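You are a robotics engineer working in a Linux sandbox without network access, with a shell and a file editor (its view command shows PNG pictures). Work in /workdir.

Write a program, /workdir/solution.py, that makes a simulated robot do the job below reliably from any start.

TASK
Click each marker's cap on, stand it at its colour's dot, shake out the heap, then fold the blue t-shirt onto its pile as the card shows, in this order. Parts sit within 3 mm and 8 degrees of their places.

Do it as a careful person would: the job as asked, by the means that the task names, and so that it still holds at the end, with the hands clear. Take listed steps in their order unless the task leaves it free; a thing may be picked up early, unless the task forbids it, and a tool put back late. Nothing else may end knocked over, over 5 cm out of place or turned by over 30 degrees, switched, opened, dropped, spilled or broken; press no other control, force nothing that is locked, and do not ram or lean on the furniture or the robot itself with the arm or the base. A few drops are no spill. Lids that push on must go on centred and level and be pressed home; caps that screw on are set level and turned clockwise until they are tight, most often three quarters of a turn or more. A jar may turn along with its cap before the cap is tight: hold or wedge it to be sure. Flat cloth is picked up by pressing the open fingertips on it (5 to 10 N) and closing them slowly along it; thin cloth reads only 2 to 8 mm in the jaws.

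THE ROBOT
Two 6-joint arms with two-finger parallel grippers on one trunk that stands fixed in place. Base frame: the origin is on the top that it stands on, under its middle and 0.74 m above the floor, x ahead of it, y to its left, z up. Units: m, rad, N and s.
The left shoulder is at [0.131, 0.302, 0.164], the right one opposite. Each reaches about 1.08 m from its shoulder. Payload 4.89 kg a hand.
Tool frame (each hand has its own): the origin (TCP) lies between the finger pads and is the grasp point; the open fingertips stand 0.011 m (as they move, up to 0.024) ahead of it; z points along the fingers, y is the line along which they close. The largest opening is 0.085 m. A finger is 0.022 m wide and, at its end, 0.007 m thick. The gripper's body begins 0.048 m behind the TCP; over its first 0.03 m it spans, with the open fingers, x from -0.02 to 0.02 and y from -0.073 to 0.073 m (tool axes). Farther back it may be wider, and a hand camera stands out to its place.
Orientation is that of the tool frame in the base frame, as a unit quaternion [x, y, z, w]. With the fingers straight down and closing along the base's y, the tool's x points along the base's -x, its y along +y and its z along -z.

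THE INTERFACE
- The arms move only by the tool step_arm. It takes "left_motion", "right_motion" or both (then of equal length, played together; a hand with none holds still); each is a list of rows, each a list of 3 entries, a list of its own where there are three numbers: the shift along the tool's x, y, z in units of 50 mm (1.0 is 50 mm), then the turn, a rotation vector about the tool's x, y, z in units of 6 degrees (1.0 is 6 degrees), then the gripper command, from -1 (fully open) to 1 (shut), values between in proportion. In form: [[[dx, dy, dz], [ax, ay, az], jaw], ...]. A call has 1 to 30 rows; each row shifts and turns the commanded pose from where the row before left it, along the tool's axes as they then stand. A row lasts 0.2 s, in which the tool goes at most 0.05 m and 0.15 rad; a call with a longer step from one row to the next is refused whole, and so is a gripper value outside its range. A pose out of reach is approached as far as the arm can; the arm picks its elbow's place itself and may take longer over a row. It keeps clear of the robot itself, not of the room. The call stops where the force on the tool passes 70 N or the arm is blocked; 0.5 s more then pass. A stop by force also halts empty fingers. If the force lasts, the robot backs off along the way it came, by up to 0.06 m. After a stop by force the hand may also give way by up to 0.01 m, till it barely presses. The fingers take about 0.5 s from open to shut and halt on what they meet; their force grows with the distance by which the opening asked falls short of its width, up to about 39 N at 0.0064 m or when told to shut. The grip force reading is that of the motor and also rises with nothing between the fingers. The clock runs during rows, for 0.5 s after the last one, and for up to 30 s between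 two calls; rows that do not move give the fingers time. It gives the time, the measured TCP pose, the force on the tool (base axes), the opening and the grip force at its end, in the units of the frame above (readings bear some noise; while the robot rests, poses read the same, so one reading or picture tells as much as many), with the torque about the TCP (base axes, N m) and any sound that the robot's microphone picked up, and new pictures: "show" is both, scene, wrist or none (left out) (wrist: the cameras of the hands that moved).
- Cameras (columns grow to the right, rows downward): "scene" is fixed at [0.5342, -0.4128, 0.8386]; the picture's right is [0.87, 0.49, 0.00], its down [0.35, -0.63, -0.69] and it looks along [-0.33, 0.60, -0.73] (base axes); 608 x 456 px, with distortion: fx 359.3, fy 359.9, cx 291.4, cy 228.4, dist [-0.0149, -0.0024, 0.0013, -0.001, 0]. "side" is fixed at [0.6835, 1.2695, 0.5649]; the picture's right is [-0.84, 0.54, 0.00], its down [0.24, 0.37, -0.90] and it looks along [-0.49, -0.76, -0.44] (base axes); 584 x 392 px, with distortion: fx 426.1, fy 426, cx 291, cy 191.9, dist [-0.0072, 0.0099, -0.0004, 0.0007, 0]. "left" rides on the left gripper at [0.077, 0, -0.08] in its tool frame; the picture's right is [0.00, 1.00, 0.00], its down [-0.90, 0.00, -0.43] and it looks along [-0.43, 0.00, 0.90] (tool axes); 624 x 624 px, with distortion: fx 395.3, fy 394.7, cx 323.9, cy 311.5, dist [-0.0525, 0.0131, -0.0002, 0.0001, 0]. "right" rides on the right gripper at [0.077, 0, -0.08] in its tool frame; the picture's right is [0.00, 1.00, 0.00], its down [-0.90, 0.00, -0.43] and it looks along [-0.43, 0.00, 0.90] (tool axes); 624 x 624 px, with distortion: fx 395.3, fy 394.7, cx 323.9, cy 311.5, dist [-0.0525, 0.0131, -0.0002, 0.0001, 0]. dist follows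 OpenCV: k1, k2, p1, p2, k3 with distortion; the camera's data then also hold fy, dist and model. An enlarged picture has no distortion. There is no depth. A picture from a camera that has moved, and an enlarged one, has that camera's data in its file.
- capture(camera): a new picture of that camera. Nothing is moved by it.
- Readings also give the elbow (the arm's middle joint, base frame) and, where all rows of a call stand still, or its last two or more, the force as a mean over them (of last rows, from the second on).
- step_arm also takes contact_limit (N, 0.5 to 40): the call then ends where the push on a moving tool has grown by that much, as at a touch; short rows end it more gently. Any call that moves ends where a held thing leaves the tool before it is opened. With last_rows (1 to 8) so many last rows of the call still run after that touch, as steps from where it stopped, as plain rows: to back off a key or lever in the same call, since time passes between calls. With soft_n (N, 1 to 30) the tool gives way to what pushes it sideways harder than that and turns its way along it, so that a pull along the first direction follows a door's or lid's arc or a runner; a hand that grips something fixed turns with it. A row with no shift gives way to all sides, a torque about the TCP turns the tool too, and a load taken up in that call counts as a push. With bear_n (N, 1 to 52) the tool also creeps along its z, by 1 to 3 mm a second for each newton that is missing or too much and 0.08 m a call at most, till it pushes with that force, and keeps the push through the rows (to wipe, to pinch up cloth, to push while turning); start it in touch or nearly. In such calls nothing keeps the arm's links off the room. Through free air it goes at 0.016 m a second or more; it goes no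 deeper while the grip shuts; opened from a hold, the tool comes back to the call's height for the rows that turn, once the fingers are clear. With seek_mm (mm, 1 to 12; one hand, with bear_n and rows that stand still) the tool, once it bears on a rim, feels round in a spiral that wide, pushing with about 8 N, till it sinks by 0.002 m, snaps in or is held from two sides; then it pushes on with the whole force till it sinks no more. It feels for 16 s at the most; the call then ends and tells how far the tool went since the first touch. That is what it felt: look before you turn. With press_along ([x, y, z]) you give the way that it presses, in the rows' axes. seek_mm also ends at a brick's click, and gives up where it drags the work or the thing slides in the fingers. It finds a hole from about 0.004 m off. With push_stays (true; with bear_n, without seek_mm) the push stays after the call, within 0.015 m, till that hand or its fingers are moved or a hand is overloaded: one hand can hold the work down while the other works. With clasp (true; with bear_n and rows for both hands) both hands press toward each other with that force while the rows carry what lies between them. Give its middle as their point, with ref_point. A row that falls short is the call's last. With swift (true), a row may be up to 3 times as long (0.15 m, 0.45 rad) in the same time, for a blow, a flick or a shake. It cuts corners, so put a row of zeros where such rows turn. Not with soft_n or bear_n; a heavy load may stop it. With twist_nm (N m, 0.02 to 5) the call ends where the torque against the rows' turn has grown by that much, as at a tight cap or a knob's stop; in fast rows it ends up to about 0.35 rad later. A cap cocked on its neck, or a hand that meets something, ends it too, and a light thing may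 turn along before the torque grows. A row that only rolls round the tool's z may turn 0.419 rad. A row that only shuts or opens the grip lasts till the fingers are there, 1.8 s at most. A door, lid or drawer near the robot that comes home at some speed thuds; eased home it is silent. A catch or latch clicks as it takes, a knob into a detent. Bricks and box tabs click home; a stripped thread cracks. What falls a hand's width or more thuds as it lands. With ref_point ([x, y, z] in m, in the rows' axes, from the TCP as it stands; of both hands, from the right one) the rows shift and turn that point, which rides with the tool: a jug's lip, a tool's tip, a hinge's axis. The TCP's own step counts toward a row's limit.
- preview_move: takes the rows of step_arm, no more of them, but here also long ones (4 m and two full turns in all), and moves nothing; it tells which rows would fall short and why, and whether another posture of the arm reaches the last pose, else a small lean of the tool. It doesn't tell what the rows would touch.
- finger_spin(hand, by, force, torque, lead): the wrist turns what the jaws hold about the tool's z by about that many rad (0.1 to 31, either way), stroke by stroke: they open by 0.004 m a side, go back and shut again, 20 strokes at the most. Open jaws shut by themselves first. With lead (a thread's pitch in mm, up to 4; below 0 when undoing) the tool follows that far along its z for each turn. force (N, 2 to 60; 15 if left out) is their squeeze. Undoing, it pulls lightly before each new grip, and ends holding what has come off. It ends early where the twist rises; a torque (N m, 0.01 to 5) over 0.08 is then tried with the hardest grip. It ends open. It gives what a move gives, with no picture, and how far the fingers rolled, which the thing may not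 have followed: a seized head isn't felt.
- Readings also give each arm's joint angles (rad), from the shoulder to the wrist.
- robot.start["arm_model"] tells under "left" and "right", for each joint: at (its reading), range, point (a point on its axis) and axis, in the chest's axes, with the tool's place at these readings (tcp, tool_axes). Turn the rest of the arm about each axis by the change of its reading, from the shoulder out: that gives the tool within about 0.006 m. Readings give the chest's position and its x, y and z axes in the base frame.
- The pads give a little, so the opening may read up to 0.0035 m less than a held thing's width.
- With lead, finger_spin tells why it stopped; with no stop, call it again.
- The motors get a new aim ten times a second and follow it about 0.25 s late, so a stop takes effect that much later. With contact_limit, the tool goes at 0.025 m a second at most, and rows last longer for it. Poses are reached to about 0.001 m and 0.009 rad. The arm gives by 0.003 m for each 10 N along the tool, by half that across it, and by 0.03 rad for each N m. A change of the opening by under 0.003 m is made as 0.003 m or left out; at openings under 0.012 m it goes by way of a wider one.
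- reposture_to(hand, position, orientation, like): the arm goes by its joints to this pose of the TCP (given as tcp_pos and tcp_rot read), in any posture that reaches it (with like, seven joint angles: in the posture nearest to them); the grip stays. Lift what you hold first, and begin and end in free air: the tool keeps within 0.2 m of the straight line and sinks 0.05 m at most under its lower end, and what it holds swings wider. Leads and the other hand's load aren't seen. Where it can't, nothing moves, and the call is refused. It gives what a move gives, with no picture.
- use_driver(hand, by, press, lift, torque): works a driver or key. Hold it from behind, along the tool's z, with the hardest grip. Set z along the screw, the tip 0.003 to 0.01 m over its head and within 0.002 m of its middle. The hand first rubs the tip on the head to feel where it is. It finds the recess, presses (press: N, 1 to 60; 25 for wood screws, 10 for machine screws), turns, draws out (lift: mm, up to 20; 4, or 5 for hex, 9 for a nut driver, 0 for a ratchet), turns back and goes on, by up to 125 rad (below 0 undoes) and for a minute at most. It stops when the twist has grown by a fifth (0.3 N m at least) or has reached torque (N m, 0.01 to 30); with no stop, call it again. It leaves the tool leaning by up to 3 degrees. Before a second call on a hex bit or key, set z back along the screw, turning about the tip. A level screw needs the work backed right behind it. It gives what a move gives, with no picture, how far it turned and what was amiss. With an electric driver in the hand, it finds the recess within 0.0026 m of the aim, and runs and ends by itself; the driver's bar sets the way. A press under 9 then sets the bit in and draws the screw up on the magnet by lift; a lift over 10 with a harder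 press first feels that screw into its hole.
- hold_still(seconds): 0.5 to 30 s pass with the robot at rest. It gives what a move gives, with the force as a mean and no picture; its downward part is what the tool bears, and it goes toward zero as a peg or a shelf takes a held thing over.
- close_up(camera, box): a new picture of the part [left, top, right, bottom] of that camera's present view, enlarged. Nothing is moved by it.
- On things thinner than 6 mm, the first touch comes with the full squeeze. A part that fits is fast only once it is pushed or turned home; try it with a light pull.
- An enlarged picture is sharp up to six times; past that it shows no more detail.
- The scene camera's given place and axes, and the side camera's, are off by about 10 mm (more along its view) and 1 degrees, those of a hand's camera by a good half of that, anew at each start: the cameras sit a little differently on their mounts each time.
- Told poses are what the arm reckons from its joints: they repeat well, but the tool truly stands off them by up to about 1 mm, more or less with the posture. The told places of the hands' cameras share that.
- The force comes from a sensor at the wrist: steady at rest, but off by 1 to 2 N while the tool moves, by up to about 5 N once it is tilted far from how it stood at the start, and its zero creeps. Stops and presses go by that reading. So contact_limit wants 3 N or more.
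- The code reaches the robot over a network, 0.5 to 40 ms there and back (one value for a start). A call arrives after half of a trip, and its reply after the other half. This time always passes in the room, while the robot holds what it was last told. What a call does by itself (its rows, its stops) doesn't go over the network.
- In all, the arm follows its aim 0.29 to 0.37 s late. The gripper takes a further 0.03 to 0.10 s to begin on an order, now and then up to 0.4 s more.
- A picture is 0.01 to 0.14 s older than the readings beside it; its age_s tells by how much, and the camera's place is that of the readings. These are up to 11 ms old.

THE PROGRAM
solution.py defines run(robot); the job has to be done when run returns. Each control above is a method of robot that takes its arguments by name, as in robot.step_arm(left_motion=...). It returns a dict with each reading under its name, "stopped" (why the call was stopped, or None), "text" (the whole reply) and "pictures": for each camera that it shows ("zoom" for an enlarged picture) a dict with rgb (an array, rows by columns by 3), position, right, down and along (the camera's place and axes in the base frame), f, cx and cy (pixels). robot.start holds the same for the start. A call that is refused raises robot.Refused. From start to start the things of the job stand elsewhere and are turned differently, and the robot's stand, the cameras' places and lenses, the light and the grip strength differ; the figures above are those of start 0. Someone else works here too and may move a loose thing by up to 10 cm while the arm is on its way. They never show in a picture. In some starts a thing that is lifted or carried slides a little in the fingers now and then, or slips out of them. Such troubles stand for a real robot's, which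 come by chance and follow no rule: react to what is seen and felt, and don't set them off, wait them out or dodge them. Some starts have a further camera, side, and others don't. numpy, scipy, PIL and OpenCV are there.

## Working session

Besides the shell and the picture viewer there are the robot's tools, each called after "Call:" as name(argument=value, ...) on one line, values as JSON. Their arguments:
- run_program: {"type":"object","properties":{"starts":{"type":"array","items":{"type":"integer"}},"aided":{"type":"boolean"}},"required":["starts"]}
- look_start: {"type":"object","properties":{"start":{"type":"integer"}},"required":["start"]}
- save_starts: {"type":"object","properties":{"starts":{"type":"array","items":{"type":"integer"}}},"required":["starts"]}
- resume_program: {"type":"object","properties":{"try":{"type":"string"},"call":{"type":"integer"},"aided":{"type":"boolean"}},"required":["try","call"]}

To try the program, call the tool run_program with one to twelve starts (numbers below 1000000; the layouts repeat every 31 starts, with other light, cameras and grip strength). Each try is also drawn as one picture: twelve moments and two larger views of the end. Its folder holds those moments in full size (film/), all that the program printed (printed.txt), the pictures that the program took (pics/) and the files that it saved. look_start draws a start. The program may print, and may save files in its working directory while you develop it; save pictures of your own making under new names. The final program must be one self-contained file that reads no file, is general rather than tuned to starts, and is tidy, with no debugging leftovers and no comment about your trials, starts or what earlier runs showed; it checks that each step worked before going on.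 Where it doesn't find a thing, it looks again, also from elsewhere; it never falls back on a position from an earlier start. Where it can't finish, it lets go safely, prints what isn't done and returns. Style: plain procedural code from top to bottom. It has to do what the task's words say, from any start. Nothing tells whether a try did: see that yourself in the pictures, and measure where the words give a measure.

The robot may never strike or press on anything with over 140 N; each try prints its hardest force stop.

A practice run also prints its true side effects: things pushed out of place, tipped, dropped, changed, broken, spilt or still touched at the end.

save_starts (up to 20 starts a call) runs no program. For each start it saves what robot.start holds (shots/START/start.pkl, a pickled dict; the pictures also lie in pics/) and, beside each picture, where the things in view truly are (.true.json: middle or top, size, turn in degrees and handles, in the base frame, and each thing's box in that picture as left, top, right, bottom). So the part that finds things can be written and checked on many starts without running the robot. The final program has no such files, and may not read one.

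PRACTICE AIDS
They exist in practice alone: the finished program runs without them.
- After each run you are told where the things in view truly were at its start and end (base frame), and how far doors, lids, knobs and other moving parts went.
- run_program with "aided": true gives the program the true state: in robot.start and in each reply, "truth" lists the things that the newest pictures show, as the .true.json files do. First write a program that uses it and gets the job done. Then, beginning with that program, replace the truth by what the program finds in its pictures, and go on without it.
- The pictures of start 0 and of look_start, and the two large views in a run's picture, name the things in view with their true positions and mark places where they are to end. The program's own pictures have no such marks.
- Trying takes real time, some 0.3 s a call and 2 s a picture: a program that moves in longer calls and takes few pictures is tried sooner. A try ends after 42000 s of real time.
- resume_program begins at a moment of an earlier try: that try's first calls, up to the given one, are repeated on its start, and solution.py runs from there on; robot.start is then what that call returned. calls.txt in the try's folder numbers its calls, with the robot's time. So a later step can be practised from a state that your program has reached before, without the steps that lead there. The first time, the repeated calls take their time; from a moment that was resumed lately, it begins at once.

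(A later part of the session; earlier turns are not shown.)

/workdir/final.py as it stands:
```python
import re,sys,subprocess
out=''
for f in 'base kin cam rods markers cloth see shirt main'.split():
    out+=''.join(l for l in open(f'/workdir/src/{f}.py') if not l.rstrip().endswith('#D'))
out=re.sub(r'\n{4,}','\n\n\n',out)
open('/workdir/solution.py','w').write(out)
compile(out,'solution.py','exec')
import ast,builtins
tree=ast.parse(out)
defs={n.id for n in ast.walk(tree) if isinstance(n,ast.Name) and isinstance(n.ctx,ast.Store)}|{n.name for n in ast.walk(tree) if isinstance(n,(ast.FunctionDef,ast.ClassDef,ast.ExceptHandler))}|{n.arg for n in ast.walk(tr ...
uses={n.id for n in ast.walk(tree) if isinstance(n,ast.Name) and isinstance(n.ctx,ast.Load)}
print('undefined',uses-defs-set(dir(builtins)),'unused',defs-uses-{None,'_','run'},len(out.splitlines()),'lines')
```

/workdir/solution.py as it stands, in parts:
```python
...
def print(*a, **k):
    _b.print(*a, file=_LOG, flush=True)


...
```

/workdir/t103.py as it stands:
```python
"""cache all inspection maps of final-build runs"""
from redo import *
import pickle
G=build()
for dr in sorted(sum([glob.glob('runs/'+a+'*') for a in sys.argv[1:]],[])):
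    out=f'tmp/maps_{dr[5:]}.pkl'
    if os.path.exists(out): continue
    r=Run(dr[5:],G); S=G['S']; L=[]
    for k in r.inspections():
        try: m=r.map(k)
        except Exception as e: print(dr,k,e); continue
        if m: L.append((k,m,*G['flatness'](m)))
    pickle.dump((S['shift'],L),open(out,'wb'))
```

```bash
cd /workdir && python final.py && cp solution.py tmp/final_096.py && wc solution.py && python -m pyflakes solution.py 2>&1 | head; grep -nE "TRUTH|truth|keep\(|say\(|V\[|V\.get|FILM|#D|open\(" solution.py | head; python -c "
import importlib.util,sys
s=importlib.util.spec_from_file_location('s','solution.py'); m=importlib.util.module_from_spec(s); s.loader.exec_module(m); print('ok')"
```

```text
undefined set() unused set() 1922 lines
 1922 13759 99620 solution.py
python3.13: No module named pyflakes
858:def move_into_the_open(rod):
947:            return move_into_the_open(rod)
989:        return move_into_the_open(rod)
ok
```

Call:
run_program(starts=[451,452,453,454,455,456,457,458,459,460,461,462], aided=false)

```text
start 451: the program ran to its end; ended at 811 s after 390 calls; force stops 0; side effects: none; picture: runs/096_start451/film.png
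truly, at the start (base frame, m): red marker middle [0.34, -0.121, 0.017], turned 105.0 degrees; yellow marker middle [0.45, -0.121, 0.017], turned 105.0 degrees; green marker middle [0.285, -0.121, 0.017], turned 105.0 degrees; purple marker middle [0.395, -0.121, 0.017], turned 105.0 degrees; red marker cap middle [0.236, -0.107, 0.019], turned -94.0 degrees; yellow marker cap middle [0.155, -0.046, 0.019], turned 10.0 degrees; green marker cap middle [0.183, -0.189, 0.019], turned 156.0 degrees; purple marker cap middle [0.146, -0.174, 0.019], turned -108.0 degrees; blue t-shirt middle [0.041, 0.949, -0.005], its own corners (two of the hem, then the upper outer ends) [[0.023, 0.87, -0.038], [0.018, 0.948, -0.039], [0.142, 0.947, -0.039], [-0.041, 0.902, -0.037]], the middle of its top edge [0.11, 1.03, -0.038], 17% lying open; folded blue t-shirt middle [0.35, 0.081, 0.04], turned 91.0 degrees; folded blue t-shirt middle [0.342, 0.076, 0.019], turned 89.0 degrees; class board middle [0.285, -0.002, 0.011], turned 90.0 degrees
truly, at the end (base frame, m): red marker middle [0.119, 0.047, 0.083], turned -30.0 degrees; yellow marker middle [0.119, 0.089, 0.083], turned -30.0 degrees; green marker middle [0.118, 0.129, 0.083], turned -30.0 degrees; purple marker middle [0.119, 0.168, 0.083], turned 4.0 degrees; red marker cap middle [0.119, 0.047, 0.138], turned 61.0 degrees; yellow marker cap middle [0.119, 0.089, 0.138], turned 75.0 degrees; green marker cap middle [0.118, 0.129, 0.138], turned -97.0 degrees; purple marker cap middle [0.119, 0.168, 0.138], turned 106.0 degrees; blue t-shirt middle [0.36, 0.081, 0.063], its own corners (two of the hem, then the upper outer ends) [[0.252, 0.044, 0.064], [0.287, 0.12, 0.062], [0.351, 0.049, 0.06], [0.32, 0.124, 0.063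]], the middle of its top edge [0.242, 0.08, 0.053], 26% lying open

start 452: the program ran to its end; ended at 763 s after 359 calls; force stops 0; side effects: none; picture: runs/096_start452/film.png
truly, at the start (base frame, m): red marker middle [0.34, -0.121, 0.017], turned 104.0 degrees; yellow marker middle [0.45, -0.121, 0.017], turned 104.0 degrees; green marker middle [0.285, -0.121, 0.017], turned 104.0 degrees; purple marker middle [0.395, -0.121, 0.017], turned 104.0 degrees; red marker cap middle [0.21, -0.082, 0.03], turned -90.0 degrees; yellow marker cap middle [0.166, -0.029, 0.019], turned -170.0 degrees; green marker cap middle [0.228, -0.137, 0.019], turned 143.0 degrees; purple marker cap middle [0.028, -0.169, 0.01], turned 28.0 degrees; blue t-shirt middle [0.014, 0.958, -0.005], its own corners (two of the hem, then the upper outer ends) [[0.008, 0.877, -0.038], [-0.009, 0.954, -0.039], [0.113, 0.973, -0.039], [-0.06, 0.899, -0.037]], the middle of its top edge [0.068, 1.049, -0.038], 17% lying open; folded blue t-shirt middle [0.35, 0.081, 0.04], turned 91.0 degrees; folded blue t-shirt middle [0.342, 0.076, 0.019], turned 89.0 degrees; class board middle [0.285, -0.002, 0.011], turned 90.0 degrees
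truly, at the end (base frame, m): red marker middle [0.119, 0.049, 0.083], turned -27.0 degrees; yellow marker middle [0.119, 0.088, 0.083], turned -30.0 degrees; green marker middle [0.118, 0.127, 0.083], turned -23.0 degrees; purple marker middle [0.118, 0.168, 0.083], turned 0.0 degrees; red marker cap middle [0.119, 0.049, 0.138], turned 75.0 degrees; yellow marker cap middle [0.119, 0.088, 0.138], turned 75.0 degrees; green marker cap middle [0.118, 0.127, 0.138], turned 67.0 degrees; purple marker cap middle [0.118, 0.168, 0.138], turned 93.0 degrees; blue t-shirt middle [0.357, 0.077, 0.063], its own corners (two of the hem, then the upper outer ends) [[0.255, 0.061, 0.058], [0.265, 0.094, 0.06], [0.324, 0.037, 0.063], [0.353, 0.098, 0.055]], the middle of its top edge [0.235, 0.078, 0.055], 26% lying open

start 453: the program ran to its end; ended at 786 s after 368 calls; force stops 0; side effects: none; picture: runs/096_start453/film.png
truly, at the start (base frame, m): red marker middle [0.34, -0.021, 0.017], turned 105.0 degrees; yellow marker middle [0.45, -0.021, 0.017], turned 105.0 degrees; green marker middle [0.285, -0.021, 0.017], turned 105.0 degrees; purple marker middle [0.395, -0.021, 0.017], turned 105.0 degrees; red marker cap middle [0.187, 0.008, 0.018], turned -179.0 degrees; yellow marker cap middle [0.1, 0.012, 0.018], turned 61.0 degrees; green marker cap middle [0.213, -0.083, 0.019], turned 45.0 degrees; purple marker cap middle [0.132, -0.085, 0.018], turned 72.0 degrees; blue t-shirt middle [0.072, 1.036, -0.005], its own corners (two of the hem, then the upper outer ends) [[0.07, 0.956, -0.038], [0.049, 1.031, -0.039], [0.17, 1.056, -0.039], [0.001, 0.973, -0.037]], the middle of its top edge [0.121, 1.131, -0.038], 17% lying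 open; folded blue t-shirt middle [0.35, 0.181, 0.04], turned 91.0 degrees; folded blue t-shirt middle [0.342, 0.176, 0.019], turned 89.0 degrees; class board middle [0.285, 0.098, 0.011], turned 90.0 degrees; marker block middle [0.127, 0.208, 0.029], turned 90.0 degrees
truly, at the end (base frame, m): red marker middle [0.118, 0.148, 0.083], turned -32.0 degrees; yellow marker middle [0.119, 0.188, 0.083], turned -32.0 degrees; green marker middle [0.118, 0.226, 0.083], turned -30.0 degrees; purple marker middle [0.118, 0.267, 0.083], turned -1.0 degrees; red marker cap middle [0.118, 0.148, 0.138], turned -135.0 degrees; yellow marker cap middle [0.119, 0.188, 0.138], turned 46.0 degrees; green marker cap middle [0.118, 0.226, 0.138], turned -132.0 degrees; purple marker cap middle [0.118, 0.267, 0.138], turned -76.0 degrees; blue t-shirt middle [0.357, 0.179, 0.062], its own corners (two of the hem, then the upper outer ends) [[0.252, 0.124, 0.065], [0.268, 0.213, 0.058], [0.353, 0.13, 0.062], [0.314, 0.222, 0.06]], the middle of its top edge [0.235, 0.179, 0.056], 27% lying open

start 454: the program ran to its end; ended at 716 s after 347 calls; force stops 0; side effects: none; picture: runs/096_start454/film.png
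truly, at the start (base frame, m): red marker middle [0.34, -0.121, 0.017], turned 105.0 degrees; yellow marker middle [0.45, -0.121, 0.017], turned 105.0 degrees; green marker middle [0.285, -0.121, 0.017], turned 105.0 degrees; purple marker middle [0.395, -0.121, 0.017], turned 105.0 degrees; red marker cap middle [0.181, -0.095, 0.019], turned -68.0 degrees; yellow marker cap middle [0.156, -0.013, 0.019], turned 132.0 degrees; green marker cap middle [0.23, -0.165, 0.019], turned 116.0 degrees; purple marker cap middle [0.164, -0.143, 0.019], turned -104.0 degrees; blue t-shirt middle [0.022, 0.947, -0.005], its own corners (two of the hem, then the upper outer ends) [[-0.001, 0.87, -0.038], [-0.001, 0.948, -0.039], [0.122, 0.94, -0.039], [-0.063, 0.905, -0.037]], the middle of its top edge [0.095, 1.024, -0.038], 17% lying open; folded blue t-shirt middle [0.35, 0.081, 0.04], turned 91.0 degrees; folded blue t-shirt middle [0.342, 0.076, 0.019], turned 89.0 degrees; class board middle [0.285, -0.002, 0.011], turned 90.0 degrees; marker block middle [0.127, 0.108, 0.029], turned 90.0 degrees
truly, at the end (base frame, m): red marker middle [0.119, 0.048, 0.083], turned -31.0 degrees; yellow marker middle [0.118, 0.087, 0.083], turned -30.0 degrees; green marker middle [0.118, 0.128, 0.083], turned -30.0 degrees; purple marker middle [0.117, 0.167, 0.083], turned -1.0 degrees; red marker cap middle [0.119, 0.048, 0.138], turned 75.0 degrees; yellow marker cap middle [0.118, 0.087, 0.138], turned 45.0 degrees; green marker cap middle [0.118, 0.128, 0.138], turned 59.0 degrees; purple marker cap middle [0.117, 0.167, 0.138], turned 106.0 degrees; blue t-shirt middle [0.356, 0.079, 0.063], its own corners (two of the hem, then the upper outer ends) [[0.252, 0.037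, 0.063], [0.263, 0.102, 0.065], [0.323, 0.029, 0.069], [0.316, 0.146, 0.061]], the middle of its top edge [0.234, 0.07, 0.058], 26% lying open

start 455: the program ran to its end; ended at 490 s after 206 calls; force stops 0; side effects: none; picture: runs/096_start455/film.png
truly, at the start (base frame, m): red marker middle [0.34, -0.221, 0.017], turned 105.0 degrees; yellow marker middle [0.45, -0.221, 0.017], turned 105.0 degrees; green marker middle [0.285, -0.221, 0.017], turned 105.0 degrees; purple marker middle [0.395, -0.221, 0.017], turned 105.0 degrees; red marker cap middle [0.192, -0.212, 0.019], turned 143.0 degrees; yellow marker cap middle [0.101, -0.113, 0.019], turned 103.0 degrees; green marker cap middle [0.193, -0.274, 0.019], turned 59.0 degrees; purple marker cap middle [0.079, -0.29, 0.017], turned -152.0 degrees; blue t-shirt middle [0.068, 0.851, -0.005], its own corners (two of the hem, then the upper outer ends) [[0.064, 0.77, -0.038], [0.045, 0.846, -0.039], [0.166, 0.868, -0.039], [-0.005, 0.79, -0.037]], the middle of its top edge [0.119, 0.944, -0.038], 17% lying open; folded blue t-shirt middle [0.35, -0.019, 0.04], turned 91.0 degrees; folded blue t-shirt middle [0.342, -0.024, 0.019], turned 89.0 degrees; class board middle [0.285, -0.102, 0.011], turned 90.0 degrees; marker block middle [0.127, 0.008, 0.029], turned 90.0 degrees
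truly, at the end (base frame, m): red marker middle [0.339, -0.225, 0.018], turned -72.0 degrees; yellow marker middle [0.351, 0.569, 0.008], turned -113.0 degrees; green marker middle [0.285, -0.221, 0.017], turned 105.0 degrees; purple marker middle [0.395, -0.221, 0.017], turned 105.0 degrees; red marker cap middle [0.339, -0.169, 0.018], turned 0.0 degrees; green marker cap middle [0.194, -0.272, 0.019], turned 53.0 degrees; purple marker cap middle [0.079, -0.29, 0.017], turned -152.0 degrees; blue t-shirt middle [0.068, 0.851, -0.005], its own corners (two of the hem, then the upper outer ends) [[0.064, 0.77, -0.038], [0.045, 0.846, -0.039], [0.166, 0.868, -0.039], [-0.005, 0.79, -0.037]], the middle of its top edge [0.119, 0.944, -0.038], 17% lying open; rag middle [0.099, 1.064, -0.015], its own corners [[0.035, 1.041, -0.032], [0.099, 0.982, -0.021], [0.046, 1.025, 0.019], [0.112, 1.176, -0.039]], 21% lying open; folded blue t-shirt middle [0.35, -0.019, 0.04], turned 91.0 degrees; class board middle [0.285, -0.102, 0.011], turned 90.0 degrees; folded blue t-shirt middle [0.342, -0.024, 0.019], turned 89.0 degrees
Setback: the yellow cap doesn't click on.
Setback: the yellow cap doesn't click on.
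Setback: there is no room to put a thing down.
Setback: there is no room to put a thing down.
Setback: there is no room to put a thing down.
Setback: there is no room to put a thing down.
Setback: a cap or marker can't be put down.
Not done: the red marker doesn't stand capped at its dot.
Not done: the yellow marker doesn't stand capped at its dot.
Not done: the green marker doesn't stand capped at its dot.
Not done: the purple marker doesn't stand capped at its dot.
Not done: the blue t-shirt isn't folded onto its pile.

start 456: the program ran to its end; ended at 983 s after 443 calls; force stops 0; side effects: none; picture: runs/096_start456/film.png
truly, at the start (base frame, m): red marker middle [0.34, -0.021, 0.017], turned 105.0 degrees; yellow marker middle [0.45, -0.021, 0.017], turned 105.0 degrees; green marker middle [0.285, -0.021, 0.017], turned 105.0 degrees; purple marker middle [0.395, -0.021, 0.017], turned 105.0 degrees; red marker cap middle [0.25, 0.001, 0.019], turned 178.0 degrees; yellow marker cap middle [0.176, 0.099, 0.019], turned 95.0 degrees; green marker cap middle [0.21, -0.052, 0.03], turned -90.0 degrees; purple marker cap middle [0.112, -0.061, 0.019], turned 93.0 degrees; blue t-shirt middle [0.002, 1.05, -0.005], its own corners (two of the hem, then the upper outer ends) [[-0.014, 0.971, -0.038], [-0.021, 1.049, -0.039], [0.103, 1.051, -0.039], [-0.079, 1.001, -0.037]], the middle of its top edge [0.068, 1.134, -0.038], 17% lying open; folded blue t-shirt middle [0.35, 0.181, 0.04], turned 91.0 degrees; folded blue t-shirt middle [0.342, 0.176, 0.019], turned 89.0 degrees; class board middle [0.285, 0.098, 0.011], turned 90.0 degrees; marker block middle [0.127, 0.208, 0.029], turned 90.0 degrees
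truly, at the end (base frame, m): red marker middle [0.12, 0.149, 0.083], turned -30.0 degrees; yellow marker middle [0.12, 0.189, 0.083], turned -29.0 degrees; green marker middle [0.119, 0.229, 0.083], turned -31.0 degrees; purple marker middle [0.118, 0.269, 0.083], turned 0.0 degrees; red marker cap middle [0.12, 0.149, 0.138], turned -122.0 degrees; yellow marker cap middle [0.12, 0.189, 0.138], turned -137.0 degrees; green marker cap middle [0.119, 0.23, 0.138], turned 16.0 degrees; purple marker cap middle [0.118, 0.269, 0.138], turned -152.0 degrees; blue t-shirt middle [0.373, 0.177, 0.065], its own corners (two of the hem, then the upper outer ends) [[0.269, 0.167, 0.059], [0.333, 0.261, 0.055], [0.358, 0.145, 0.066], [0.328, 0.22, 0.056]], the middle of its top edge [0.248, 0.155, 0.052], 27% lying open
Setback: a cap or marker is no longer where it was.

start 457: the program ran to its end; ended at 937 s after 432 calls; force stops 0; side effects: none; picture: runs/096_start457/film.png
truly, at the start (base frame, m): red marker middle [0.34, -0.021, 0.017], turned 105.0 degrees; yellow marker middle [0.45, -0.021, 0.017], turned 105.0 degrees; green marker middle [0.285, -0.021, 0.017], turned 105.0 degrees; purple marker middle [0.395, -0.021, 0.017], turned 105.0 degrees; red marker cap middle [0.206, -0.005, 0.019], turned -121.0 degrees; yellow marker cap middle [0.112, 0.04, 0.019], turned -88.0 degrees; green marker cap middle [0.139, -0.09, 0.019], turned 165.0 degrees; purple marker cap middle [0.093, -0.131, 0.009], turned -88.0 degrees; blue t-shirt middle [0.017, 1.054, -0.005], its own corners (two of the hem, then the upper outer ends) [[0.004, 0.974, -0.038], [-0.006, 1.052, -0.039], [0.117, 1.059, -0.039], [-0.062, 1.002, -0.037]],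 the middle of its top edge [0.079, 1.14, -0.038], 17% lying open; folded blue t-shirt middle [0.35, 0.181, 0.04], turned 91.0 degrees; folded blue t-shirt middle [0.342, 0.176, 0.019], turned 89.0 degrees; class board middle [0.285, 0.098, 0.011], turned 90.0 degrees
truly, at the end (base frame, m): red marker middle [0.12, 0.145, 0.083], turned -31.0 degrees; yellow marker middle [0.12, 0.186, 0.083], turned -30.0 degrees; green marker middle [0.12, 0.226, 0.083], turned -28.0 degrees; purple marker middle [0.121, 0.267, 0.083], turned 1.0 degrees; red marker cap middle [0.12, 0.145, 0.138], turned -121.0 degrees; yellow marker cap middle [0.12, 0.186, 0.138], turned -64.0 degrees; green marker cap middle [0.12, 0.226, 0.138], turned 40.0 degrees; purple marker cap middle [0.121, 0.267, 0.138], turned 14.0 degrees; blue t-shirt middle [0.357, 0.176, 0.064], its own corners (two of the hem, then the upper outer ends) [[0.27, 0.145, 0.059], [0.251, 0.196, 0.06], [0.332, 0.177, 0.064], [0.307, 0.229, 0.06]], the middle of its top edge [0.239, 0.196, 0.061], 26% lying open
Setback: a cap or marker isn't in the fingers.

start 458: the program ran to its end; ended at 779 s after 389 calls; force stops 0; side effects: none; picture: runs/096_start458/film.png
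truly, at the start (base frame, m): red marker middle [0.39, -0.071, 0.017], turned 105.0 degrees; yellow marker middle [0.5, -0.071, 0.017], turned 105.0 degrees; green marker middle [0.335, -0.071, 0.017], turned 105.0 degrees; purple marker middle [0.445, -0.071, 0.017], turned 105.0 degrees; red marker cap middle [0.279, -0.061, 0.019], turned -53.0 degrees; yellow marker cap middle [0.156, -0.058, 0.019], turned -27.0 degrees; green marker cap middle [0.274, -0.128, 0.019], turned 134.0 degrees; purple marker cap middle [0.215, -0.117, 0.019], turned -81.0 degrees; blue t-shirt middle [0.05, 0.997, -0.005], its own corners (two of the hem, then the upper outer ends) [[0.038, 0.917, -0.038], [0.027, 0.994, -0.039], [0.15, 1.004, -0.039], [-0.028, 0.943, -0.037]], the middle of its top edge [0.11, 1.084, -0.038], 17% lying open; folded blue t-shirt middle [0.4, 0.131, 0.04], turned 91.0 degrees; folded blue t-shirt middle [0.392, 0.126, 0.019], turned 89.0 degrees; class board middle [0.335, 0.048, 0.011], turned 90.0 degrees; marker block middle [0.177, 0.158, 0.029], turned 90.0 degrees
truly, at the end (base frame, m): red marker middle [0.169, 0.099, 0.083], turned -30.0 degrees; yellow marker middle [0.17, 0.139, 0.083], turned -31.0 degrees; green marker middle [0.169, 0.178, 0.083], turned -30.0 degrees; purple marker middle [0.17, 0.217, 0.083], turned -7.0 degrees; red marker cap middle [0.169, 0.099, 0.138], turned 68.0 degrees; yellow marker cap middle [0.17, 0.139, 0.138], turned -105.0 degrees; green marker cap middle [0.169, 0.178, 0.138], turned -105.0 degrees; purple marker cap middle [0.17, 0.217, 0.138], turned -79.0 degrees; blue t-shirt middle [0.406, 0.127, 0.063], its own corners (two of the hem, then the upper outer ends) [[0.308, 0.097, 0.061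], [0.317, 0.14, 0.059], [0.37, 0.089, 0.066], [0.374, 0.184, 0.06]], the middle of its top edge [0.285, 0.112, 0.051], 27% lying open
Setback: a cap or marker isn't in the fingers.

start 459: the program ran to its end; ended at 787 s after 365 calls; force stops 0; side effects: none; picture: runs/096_start459/film.png
truly, at the start (base frame, m): red marker middle [0.34, -0.221, 0.017], turned 104.0 degrees; yellow marker middle [0.45, -0.221, 0.017], turned 104.0 degrees; green marker middle [0.285, -0.221, 0.017], turned 104.0 degrees; purple marker middle [0.395, -0.221, 0.017], turned 104.0 degrees; red marker cap middle [0.175, -0.143, 0.019], turned -168.0 degrees; yellow marker cap middle [0.111, -0.16, 0.019], turned 159.0 degrees; green marker cap middle [0.245, -0.24, 0.019], turned -137.0 degrees; purple marker cap middle [0.155, -0.34, 0.009], turned -123.0 degrees; blue t-shirt middle [0.057, 0.838, -0.005], its own corners (two of the hem, then the upper outer ends) [[0.047, 0.758, -0.038], [0.034, 0.835, -0.039], [0.157, 0.846, -0.039], [-0.02, 0.783, -0.037]], the middle of its top edge [0.117, 0.926, -0.038], 18% lying open; folded blue t-shirt middle [0.35, -0.019, 0.04], turned 91.0 degrees; folded blue t-shirt middle [0.342, -0.024, 0.019], turned 89.0 degrees; class board middle [0.285, -0.102, 0.011], turned 90.0 degrees; marker block middle [0.127, 0.008, 0.029], turned 90.0 degrees
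truly, at the end (base frame, m): red marker middle [0.119, -0.052, 0.083], turned -30.0 degrees; yellow marker middle [0.119, -0.011, 0.083], turned -26.0 degrees; green marker middle [0.119, 0.029, 0.083], turned -30.0 degrees; purple marker middle [0.118, 0.068, 0.083], turned 0.0 degrees; red marker cap middle [0.119, -0.052, 0.138], turned -101.0 degrees; yellow marker cap middle [0.119, -0.011, 0.138], turned -105.0 degrees; green marker cap middle [0.119, 0.029, 0.138], turned 55.0 degrees; purple marker cap middle [0.118, 0.068, 0.138], turned -52.0 degrees; blue t-shirt middle [0.344, -0.018, 0.062], its own corners (two of the hem, then the upper outer ends) [[0.247, -0.066, 0.064], [0.24, 0.04, 0.06], [0.312, -0.06, 0.062], [0.29, -0.021, 0.055]], the middle of its top edge [0.232, -0.004, 0.057], 27% lying open; rag middle [0.099, 1.064, -0.015], its own corners [[0.035, 1.041, -0.032], [0.098, 0.982, -0.021], [0.045, 1.025, 0.019], [0.112, 1.176, -0.039]], 21% lying open; folded blue t-shirt middle [0.35, -0.019, 0.04], turned 91.0 degrees; class board middle [0.285, -0.102, 0.011], turned 90.0 degrees; folded blue t-shirt middle [0.342, -0.023, 0.019], turned 88.0 degrees

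start 460: the program ran to its end; ended at 1222 s after 593 calls; force stops 0; side effects: none; picture: runs/096_start460/film.png
truly, at the start (base frame, m): red marker middle [0.34, -0.021, 0.017], turned 105.0 degrees; yellow marker middle [0.45, -0.021, 0.017], turned 105.0 degrees; green marker middle [0.285, -0.021, 0.017], turned 105.0 degrees; purple marker middle [0.395, -0.021, 0.017], turned 105.0 degrees; red marker cap middle [0.173, 0.02, 0.019], turned 43.0 degrees; yellow marker cap middle [0.095, 0.064, 0.019], turned -55.0 degrees; green marker cap middle [0.159, -0.062, 0.019], turned -125.0 degrees; purple marker cap middle [0.107, -0.135, 0.01], turned 67.0 degrees; blue t-shirt middle [0.017, 1.056, -0.005], its own corners (two of the hem, then the upper outer ends) [[0.018, 0.975, -0.038], [-0.005, 1.05, -0.039], [0.115, 1.079, -0.039], [-0.052, 0.991, -0.037]], the middle of its top edge [0.064, 1.152, -0.038], 17% lying open; folded blue t-shirt middle [0.35, 0.181, 0.04], turned 91.0 degrees; folded blue t-shirt middle [0.342, 0.176, 0.019], turned 89.0 degrees; class board middle [0.285, 0.098, 0.011], turned 90.0 degrees; marker block middle [0.127, 0.208, 0.029], turned 90.0 degrees
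truly, at the end (base frame, m): red marker middle [0.119, 0.149, 0.083], turned -29.0 degrees; yellow marker middle [0.119, 0.19, 0.083], turned -28.0 degrees; green marker middle [0.119, 0.229, 0.083], turned -29.0 degrees; purple marker middle [0.12, 0.269, 0.083], turned -1.0 degrees; red marker cap middle [0.119, 0.149, 0.138], turned -147.0 degrees; yellow marker cap middle [0.119, 0.19, 0.138], turned 160.0 degrees; green marker cap middle [0.119, 0.229, 0.138], turned 156.0 degrees; purple marker cap middle [0.12, 0.269, 0.138], turned 58.0 degrees; blue t-shirt middle [0.347, 0.178, 0.063], its own corners (two of the hem, then the upper outer ends) [[0.245, 0.13, 0.06], [0.243, 0.267, 0.063], [0.344, 0.176, 0.069], [0.311, 0.195, 0.058]], the middle of its top edge [0.232, 0.179, 0.066], 27% lying open
Setback: a move was stopped: stopped in row 11 (right hand): the held thing left the tool; the commanded pose is now the measured one.
Setback: the fingers met something on their way down.
Setback: the fingers met something on their way down.
Setback: the fingers met something on their way down.
Setback: a move was stopped: stopped in row 9 (right hand): the held thing left the tool; the commanded pose is now the measured one.
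Setback: there is no room to look.
Setback: the fingers met something on their way down.
Setback: there is no room to look.
Setback: there is no room to look.
Setback: the fingers met something on their way down.

start 461: the program ran to its end; ended at 830 s after 404 calls; force stops 0; side effects: none; picture: runs/096_start461/film.png
truly, at the start (base frame, m): red marker middle [0.34, -0.021, 0.017], turned 105.0 degrees; yellow marker middle [0.45, -0.021, 0.017], turned 105.0 degrees; green marker middle [0.285, -0.021, 0.017], turned 105.0 degrees; purple marker middle [0.395, -0.021, 0.017], turned 105.0 degrees; red marker cap middle [0.161, 0.058, 0.019], turned -4.0 degrees; yellow marker cap middle [0.104, 0.095, 0.019], turned 78.0 degrees; green marker cap middle [0.197, -0.048, 0.019], turned 110.0 degrees; purple marker cap middle [0.112, -0.056, 0.019], turned -162.0 degrees; blue t-shirt middle [0.07, 1.042, -0.005], its own corners (two of the hem, then the upper outer ends) [[0.071, 0.961, -0.038], [0.048, 1.036, -0.039], [0.168, 1.064, -0.039], [0.001, 0.978, -0.037]], the middle of its top edge [0.117, 1.137, -0.038], 17% lying open; folded blue t-shirt middle [0.35, 0.181, 0.04], turned 91.0 degrees; folded blue t-shirt middle [0.342, 0.176, 0.019], turned 89.0 degrees; class board middle [0.285, 0.098, 0.011], turned 90.0 degrees; marker block middle [0.127, 0.208, 0.029], turned 90.0 degrees
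truly, at the end (base frame, m): red marker middle [0.12, 0.148, 0.083], turned -33.0 degrees; yellow marker middle [0.118, 0.188, 0.083], turned -29.0 degrees; green marker middle [0.118, 0.228, 0.083], turned -30.0 degrees; purple marker middle [0.117, 0.267, 0.083], turned 1.0 degrees; red marker cap middle [0.12, 0.148, 0.138], turned 75.0 degrees; yellow marker cap middle [0.118, 0.188, 0.138], turned -146.0 degrees; green marker cap middle [0.118, 0.228, 0.138], turned 59.0 degrees; purple marker cap middle [0.117, 0.267, 0.138], turned -74.0 degrees; blue t-shirt middle [0.358, 0.181, 0.063], its own corners (two of the hem, then the upper outer ends) [[0.255, 0.134, 0.06], [0.265, 0.233, 0.065], [0.347, 0.127, 0.064], [0.331, 0.231, 0.06]], the middle of its top edge [0.247, 0.185, 0.057], 26% lying open
Setback: a cap or marker is no longer where it was.

start 462: the program ran to its end; ended at 1162 s after 477 calls; force stops 0; side effects: none; picture: runs/096_start462/film.png
truly, at the start (base frame, m): red marker middle [0.34, -0.121, 0.017], turned 105.0 degrees; yellow marker middle [0.45, -0.121, 0.017], turned 105.0 degrees; green marker middle [0.285, -0.121, 0.017], turned 105.0 degrees; purple marker middle [0.395, -0.121, 0.017], turned 105.0 degrees; red marker cap middle [0.202, -0.114, 0.019], turned 61.0 degrees; yellow marker cap middle [0.131, 0.001, 0.019], turned 107.0 degrees; green marker cap middle [0.163, -0.19, 0.019], turned 76.0 degrees; purple marker cap middle [0.078, -0.131, 0.016], turned -174.0 degrees; blue t-shirt middle [-0.019, 0.942, -0.005], its own corners (two of the hem, then the upper outer ends) [[-0.03, 0.862, -0.038], [-0.042, 0.939, -0.039], [0.081, 0.95, -0.039], [-0.097, 0.887, -0.037]],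 the middle of its top edge [0.04, 1.029, -0.038], 17% lying open; folded blue t-shirt middle [0.35, 0.081, 0.04], turned 91.0 degrees; folded blue t-shirt middle [0.342, 0.076, 0.019], turned 89.0 degrees; class board middle [0.285, -0.002, 0.011], turned 90.0 degrees; marker block middle [0.127, 0.108, 0.029], turned 90.0 degrees
truly, at the end (base frame, m): red marker middle [0.116, 0.05, 0.083], turned -31.0 degrees; yellow marker middle [0.117, 0.091, 0.083], turned -30.0 degrees; green marker middle [0.117, 0.129, 0.083], turned -41.0 degrees; purple marker middle [0.118, 0.169, 0.083], turned 10.0 degrees; red marker cap middle [0.116, 0.05, 0.138], turned 59.0 degrees; yellow marker cap middle [0.117, 0.091, 0.138], turned 75.0 degrees; green marker cap middle [0.117, 0.129, 0.138], turned 37.0 degrees; purple marker cap middle [0.118, 0.169, 0.138], turned -35.0 degrees; blue t-shirt middle [0.372, 0.065, 0.066], its own corners (two of the hem, then the upper outer ends) [[0.266, 0.03, 0.063], [0.296, 0.135, 0.052], [0.344, 0.003, 0.076], [0.33, 0.11, 0.063]], the middle of its top edge [0.244, 0.065, 0.052], 26% lying open
Setback: the shirt's corner isn't where it should be.
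```

```bash
cd /workdir && (timeout 280 python t103.py 096 >/dev/null 2>&1; W=320 N=4 timeout 200 python t105.py 096 2>&1 | tail -40)
```

```text
096_start451 401 [-0.124  0.125 -0.103  0.103] [0.01  0.004]
096_start451 422 [-0.124  0.124 -0.104  0.102] [ 0.001 -0.002]
096_start452 384 [-0.122  0.124 -0.11   0.102] [0.016 0.001]
096_start453 384 [-0.118  0.127 -0.113  0.102] [0.011 0.005]
096_start454 370 [-0.119  0.126 -0.104  0.101] [0.011 0.001]
096_start456 455 [-0.127  0.123 -0.123  0.105] [ 0.003 -0.003]
096_start456 462 [-0.13   0.125 -0.105  0.118] [-0.002  0.003]
096_start457 445 [-0.118  0.122 -0.114  0.095] [0.008 0.007]
096_start457 451 [-0.121  0.121 -0.1    0.104] [ 0.001 -0.001]
096_start458 405 [-0.116  0.129 -0.108  0.103] [ 0.012 -0.002]
096_start459 390 [-0.109  0.143 -0.112  0.102] [0.019 0.003]
096_start460 607 [-0.11   0.133 -0.105  0.111] [0.023 0.012]
096_start460 625 [-0.122  0.138 -0.108  0.108] [ 0.003 -0.004]
096_start461 408 [-0.117  0.115 -0.106  0.101] [0.008 0.012]
096_start461 428 [-0.119  0.115 -0.104  0.101] [-0. -0.]
096_start462 507 [-0.126  0.113 -0.111  0.092] [ 0.003 -0.   ]
```

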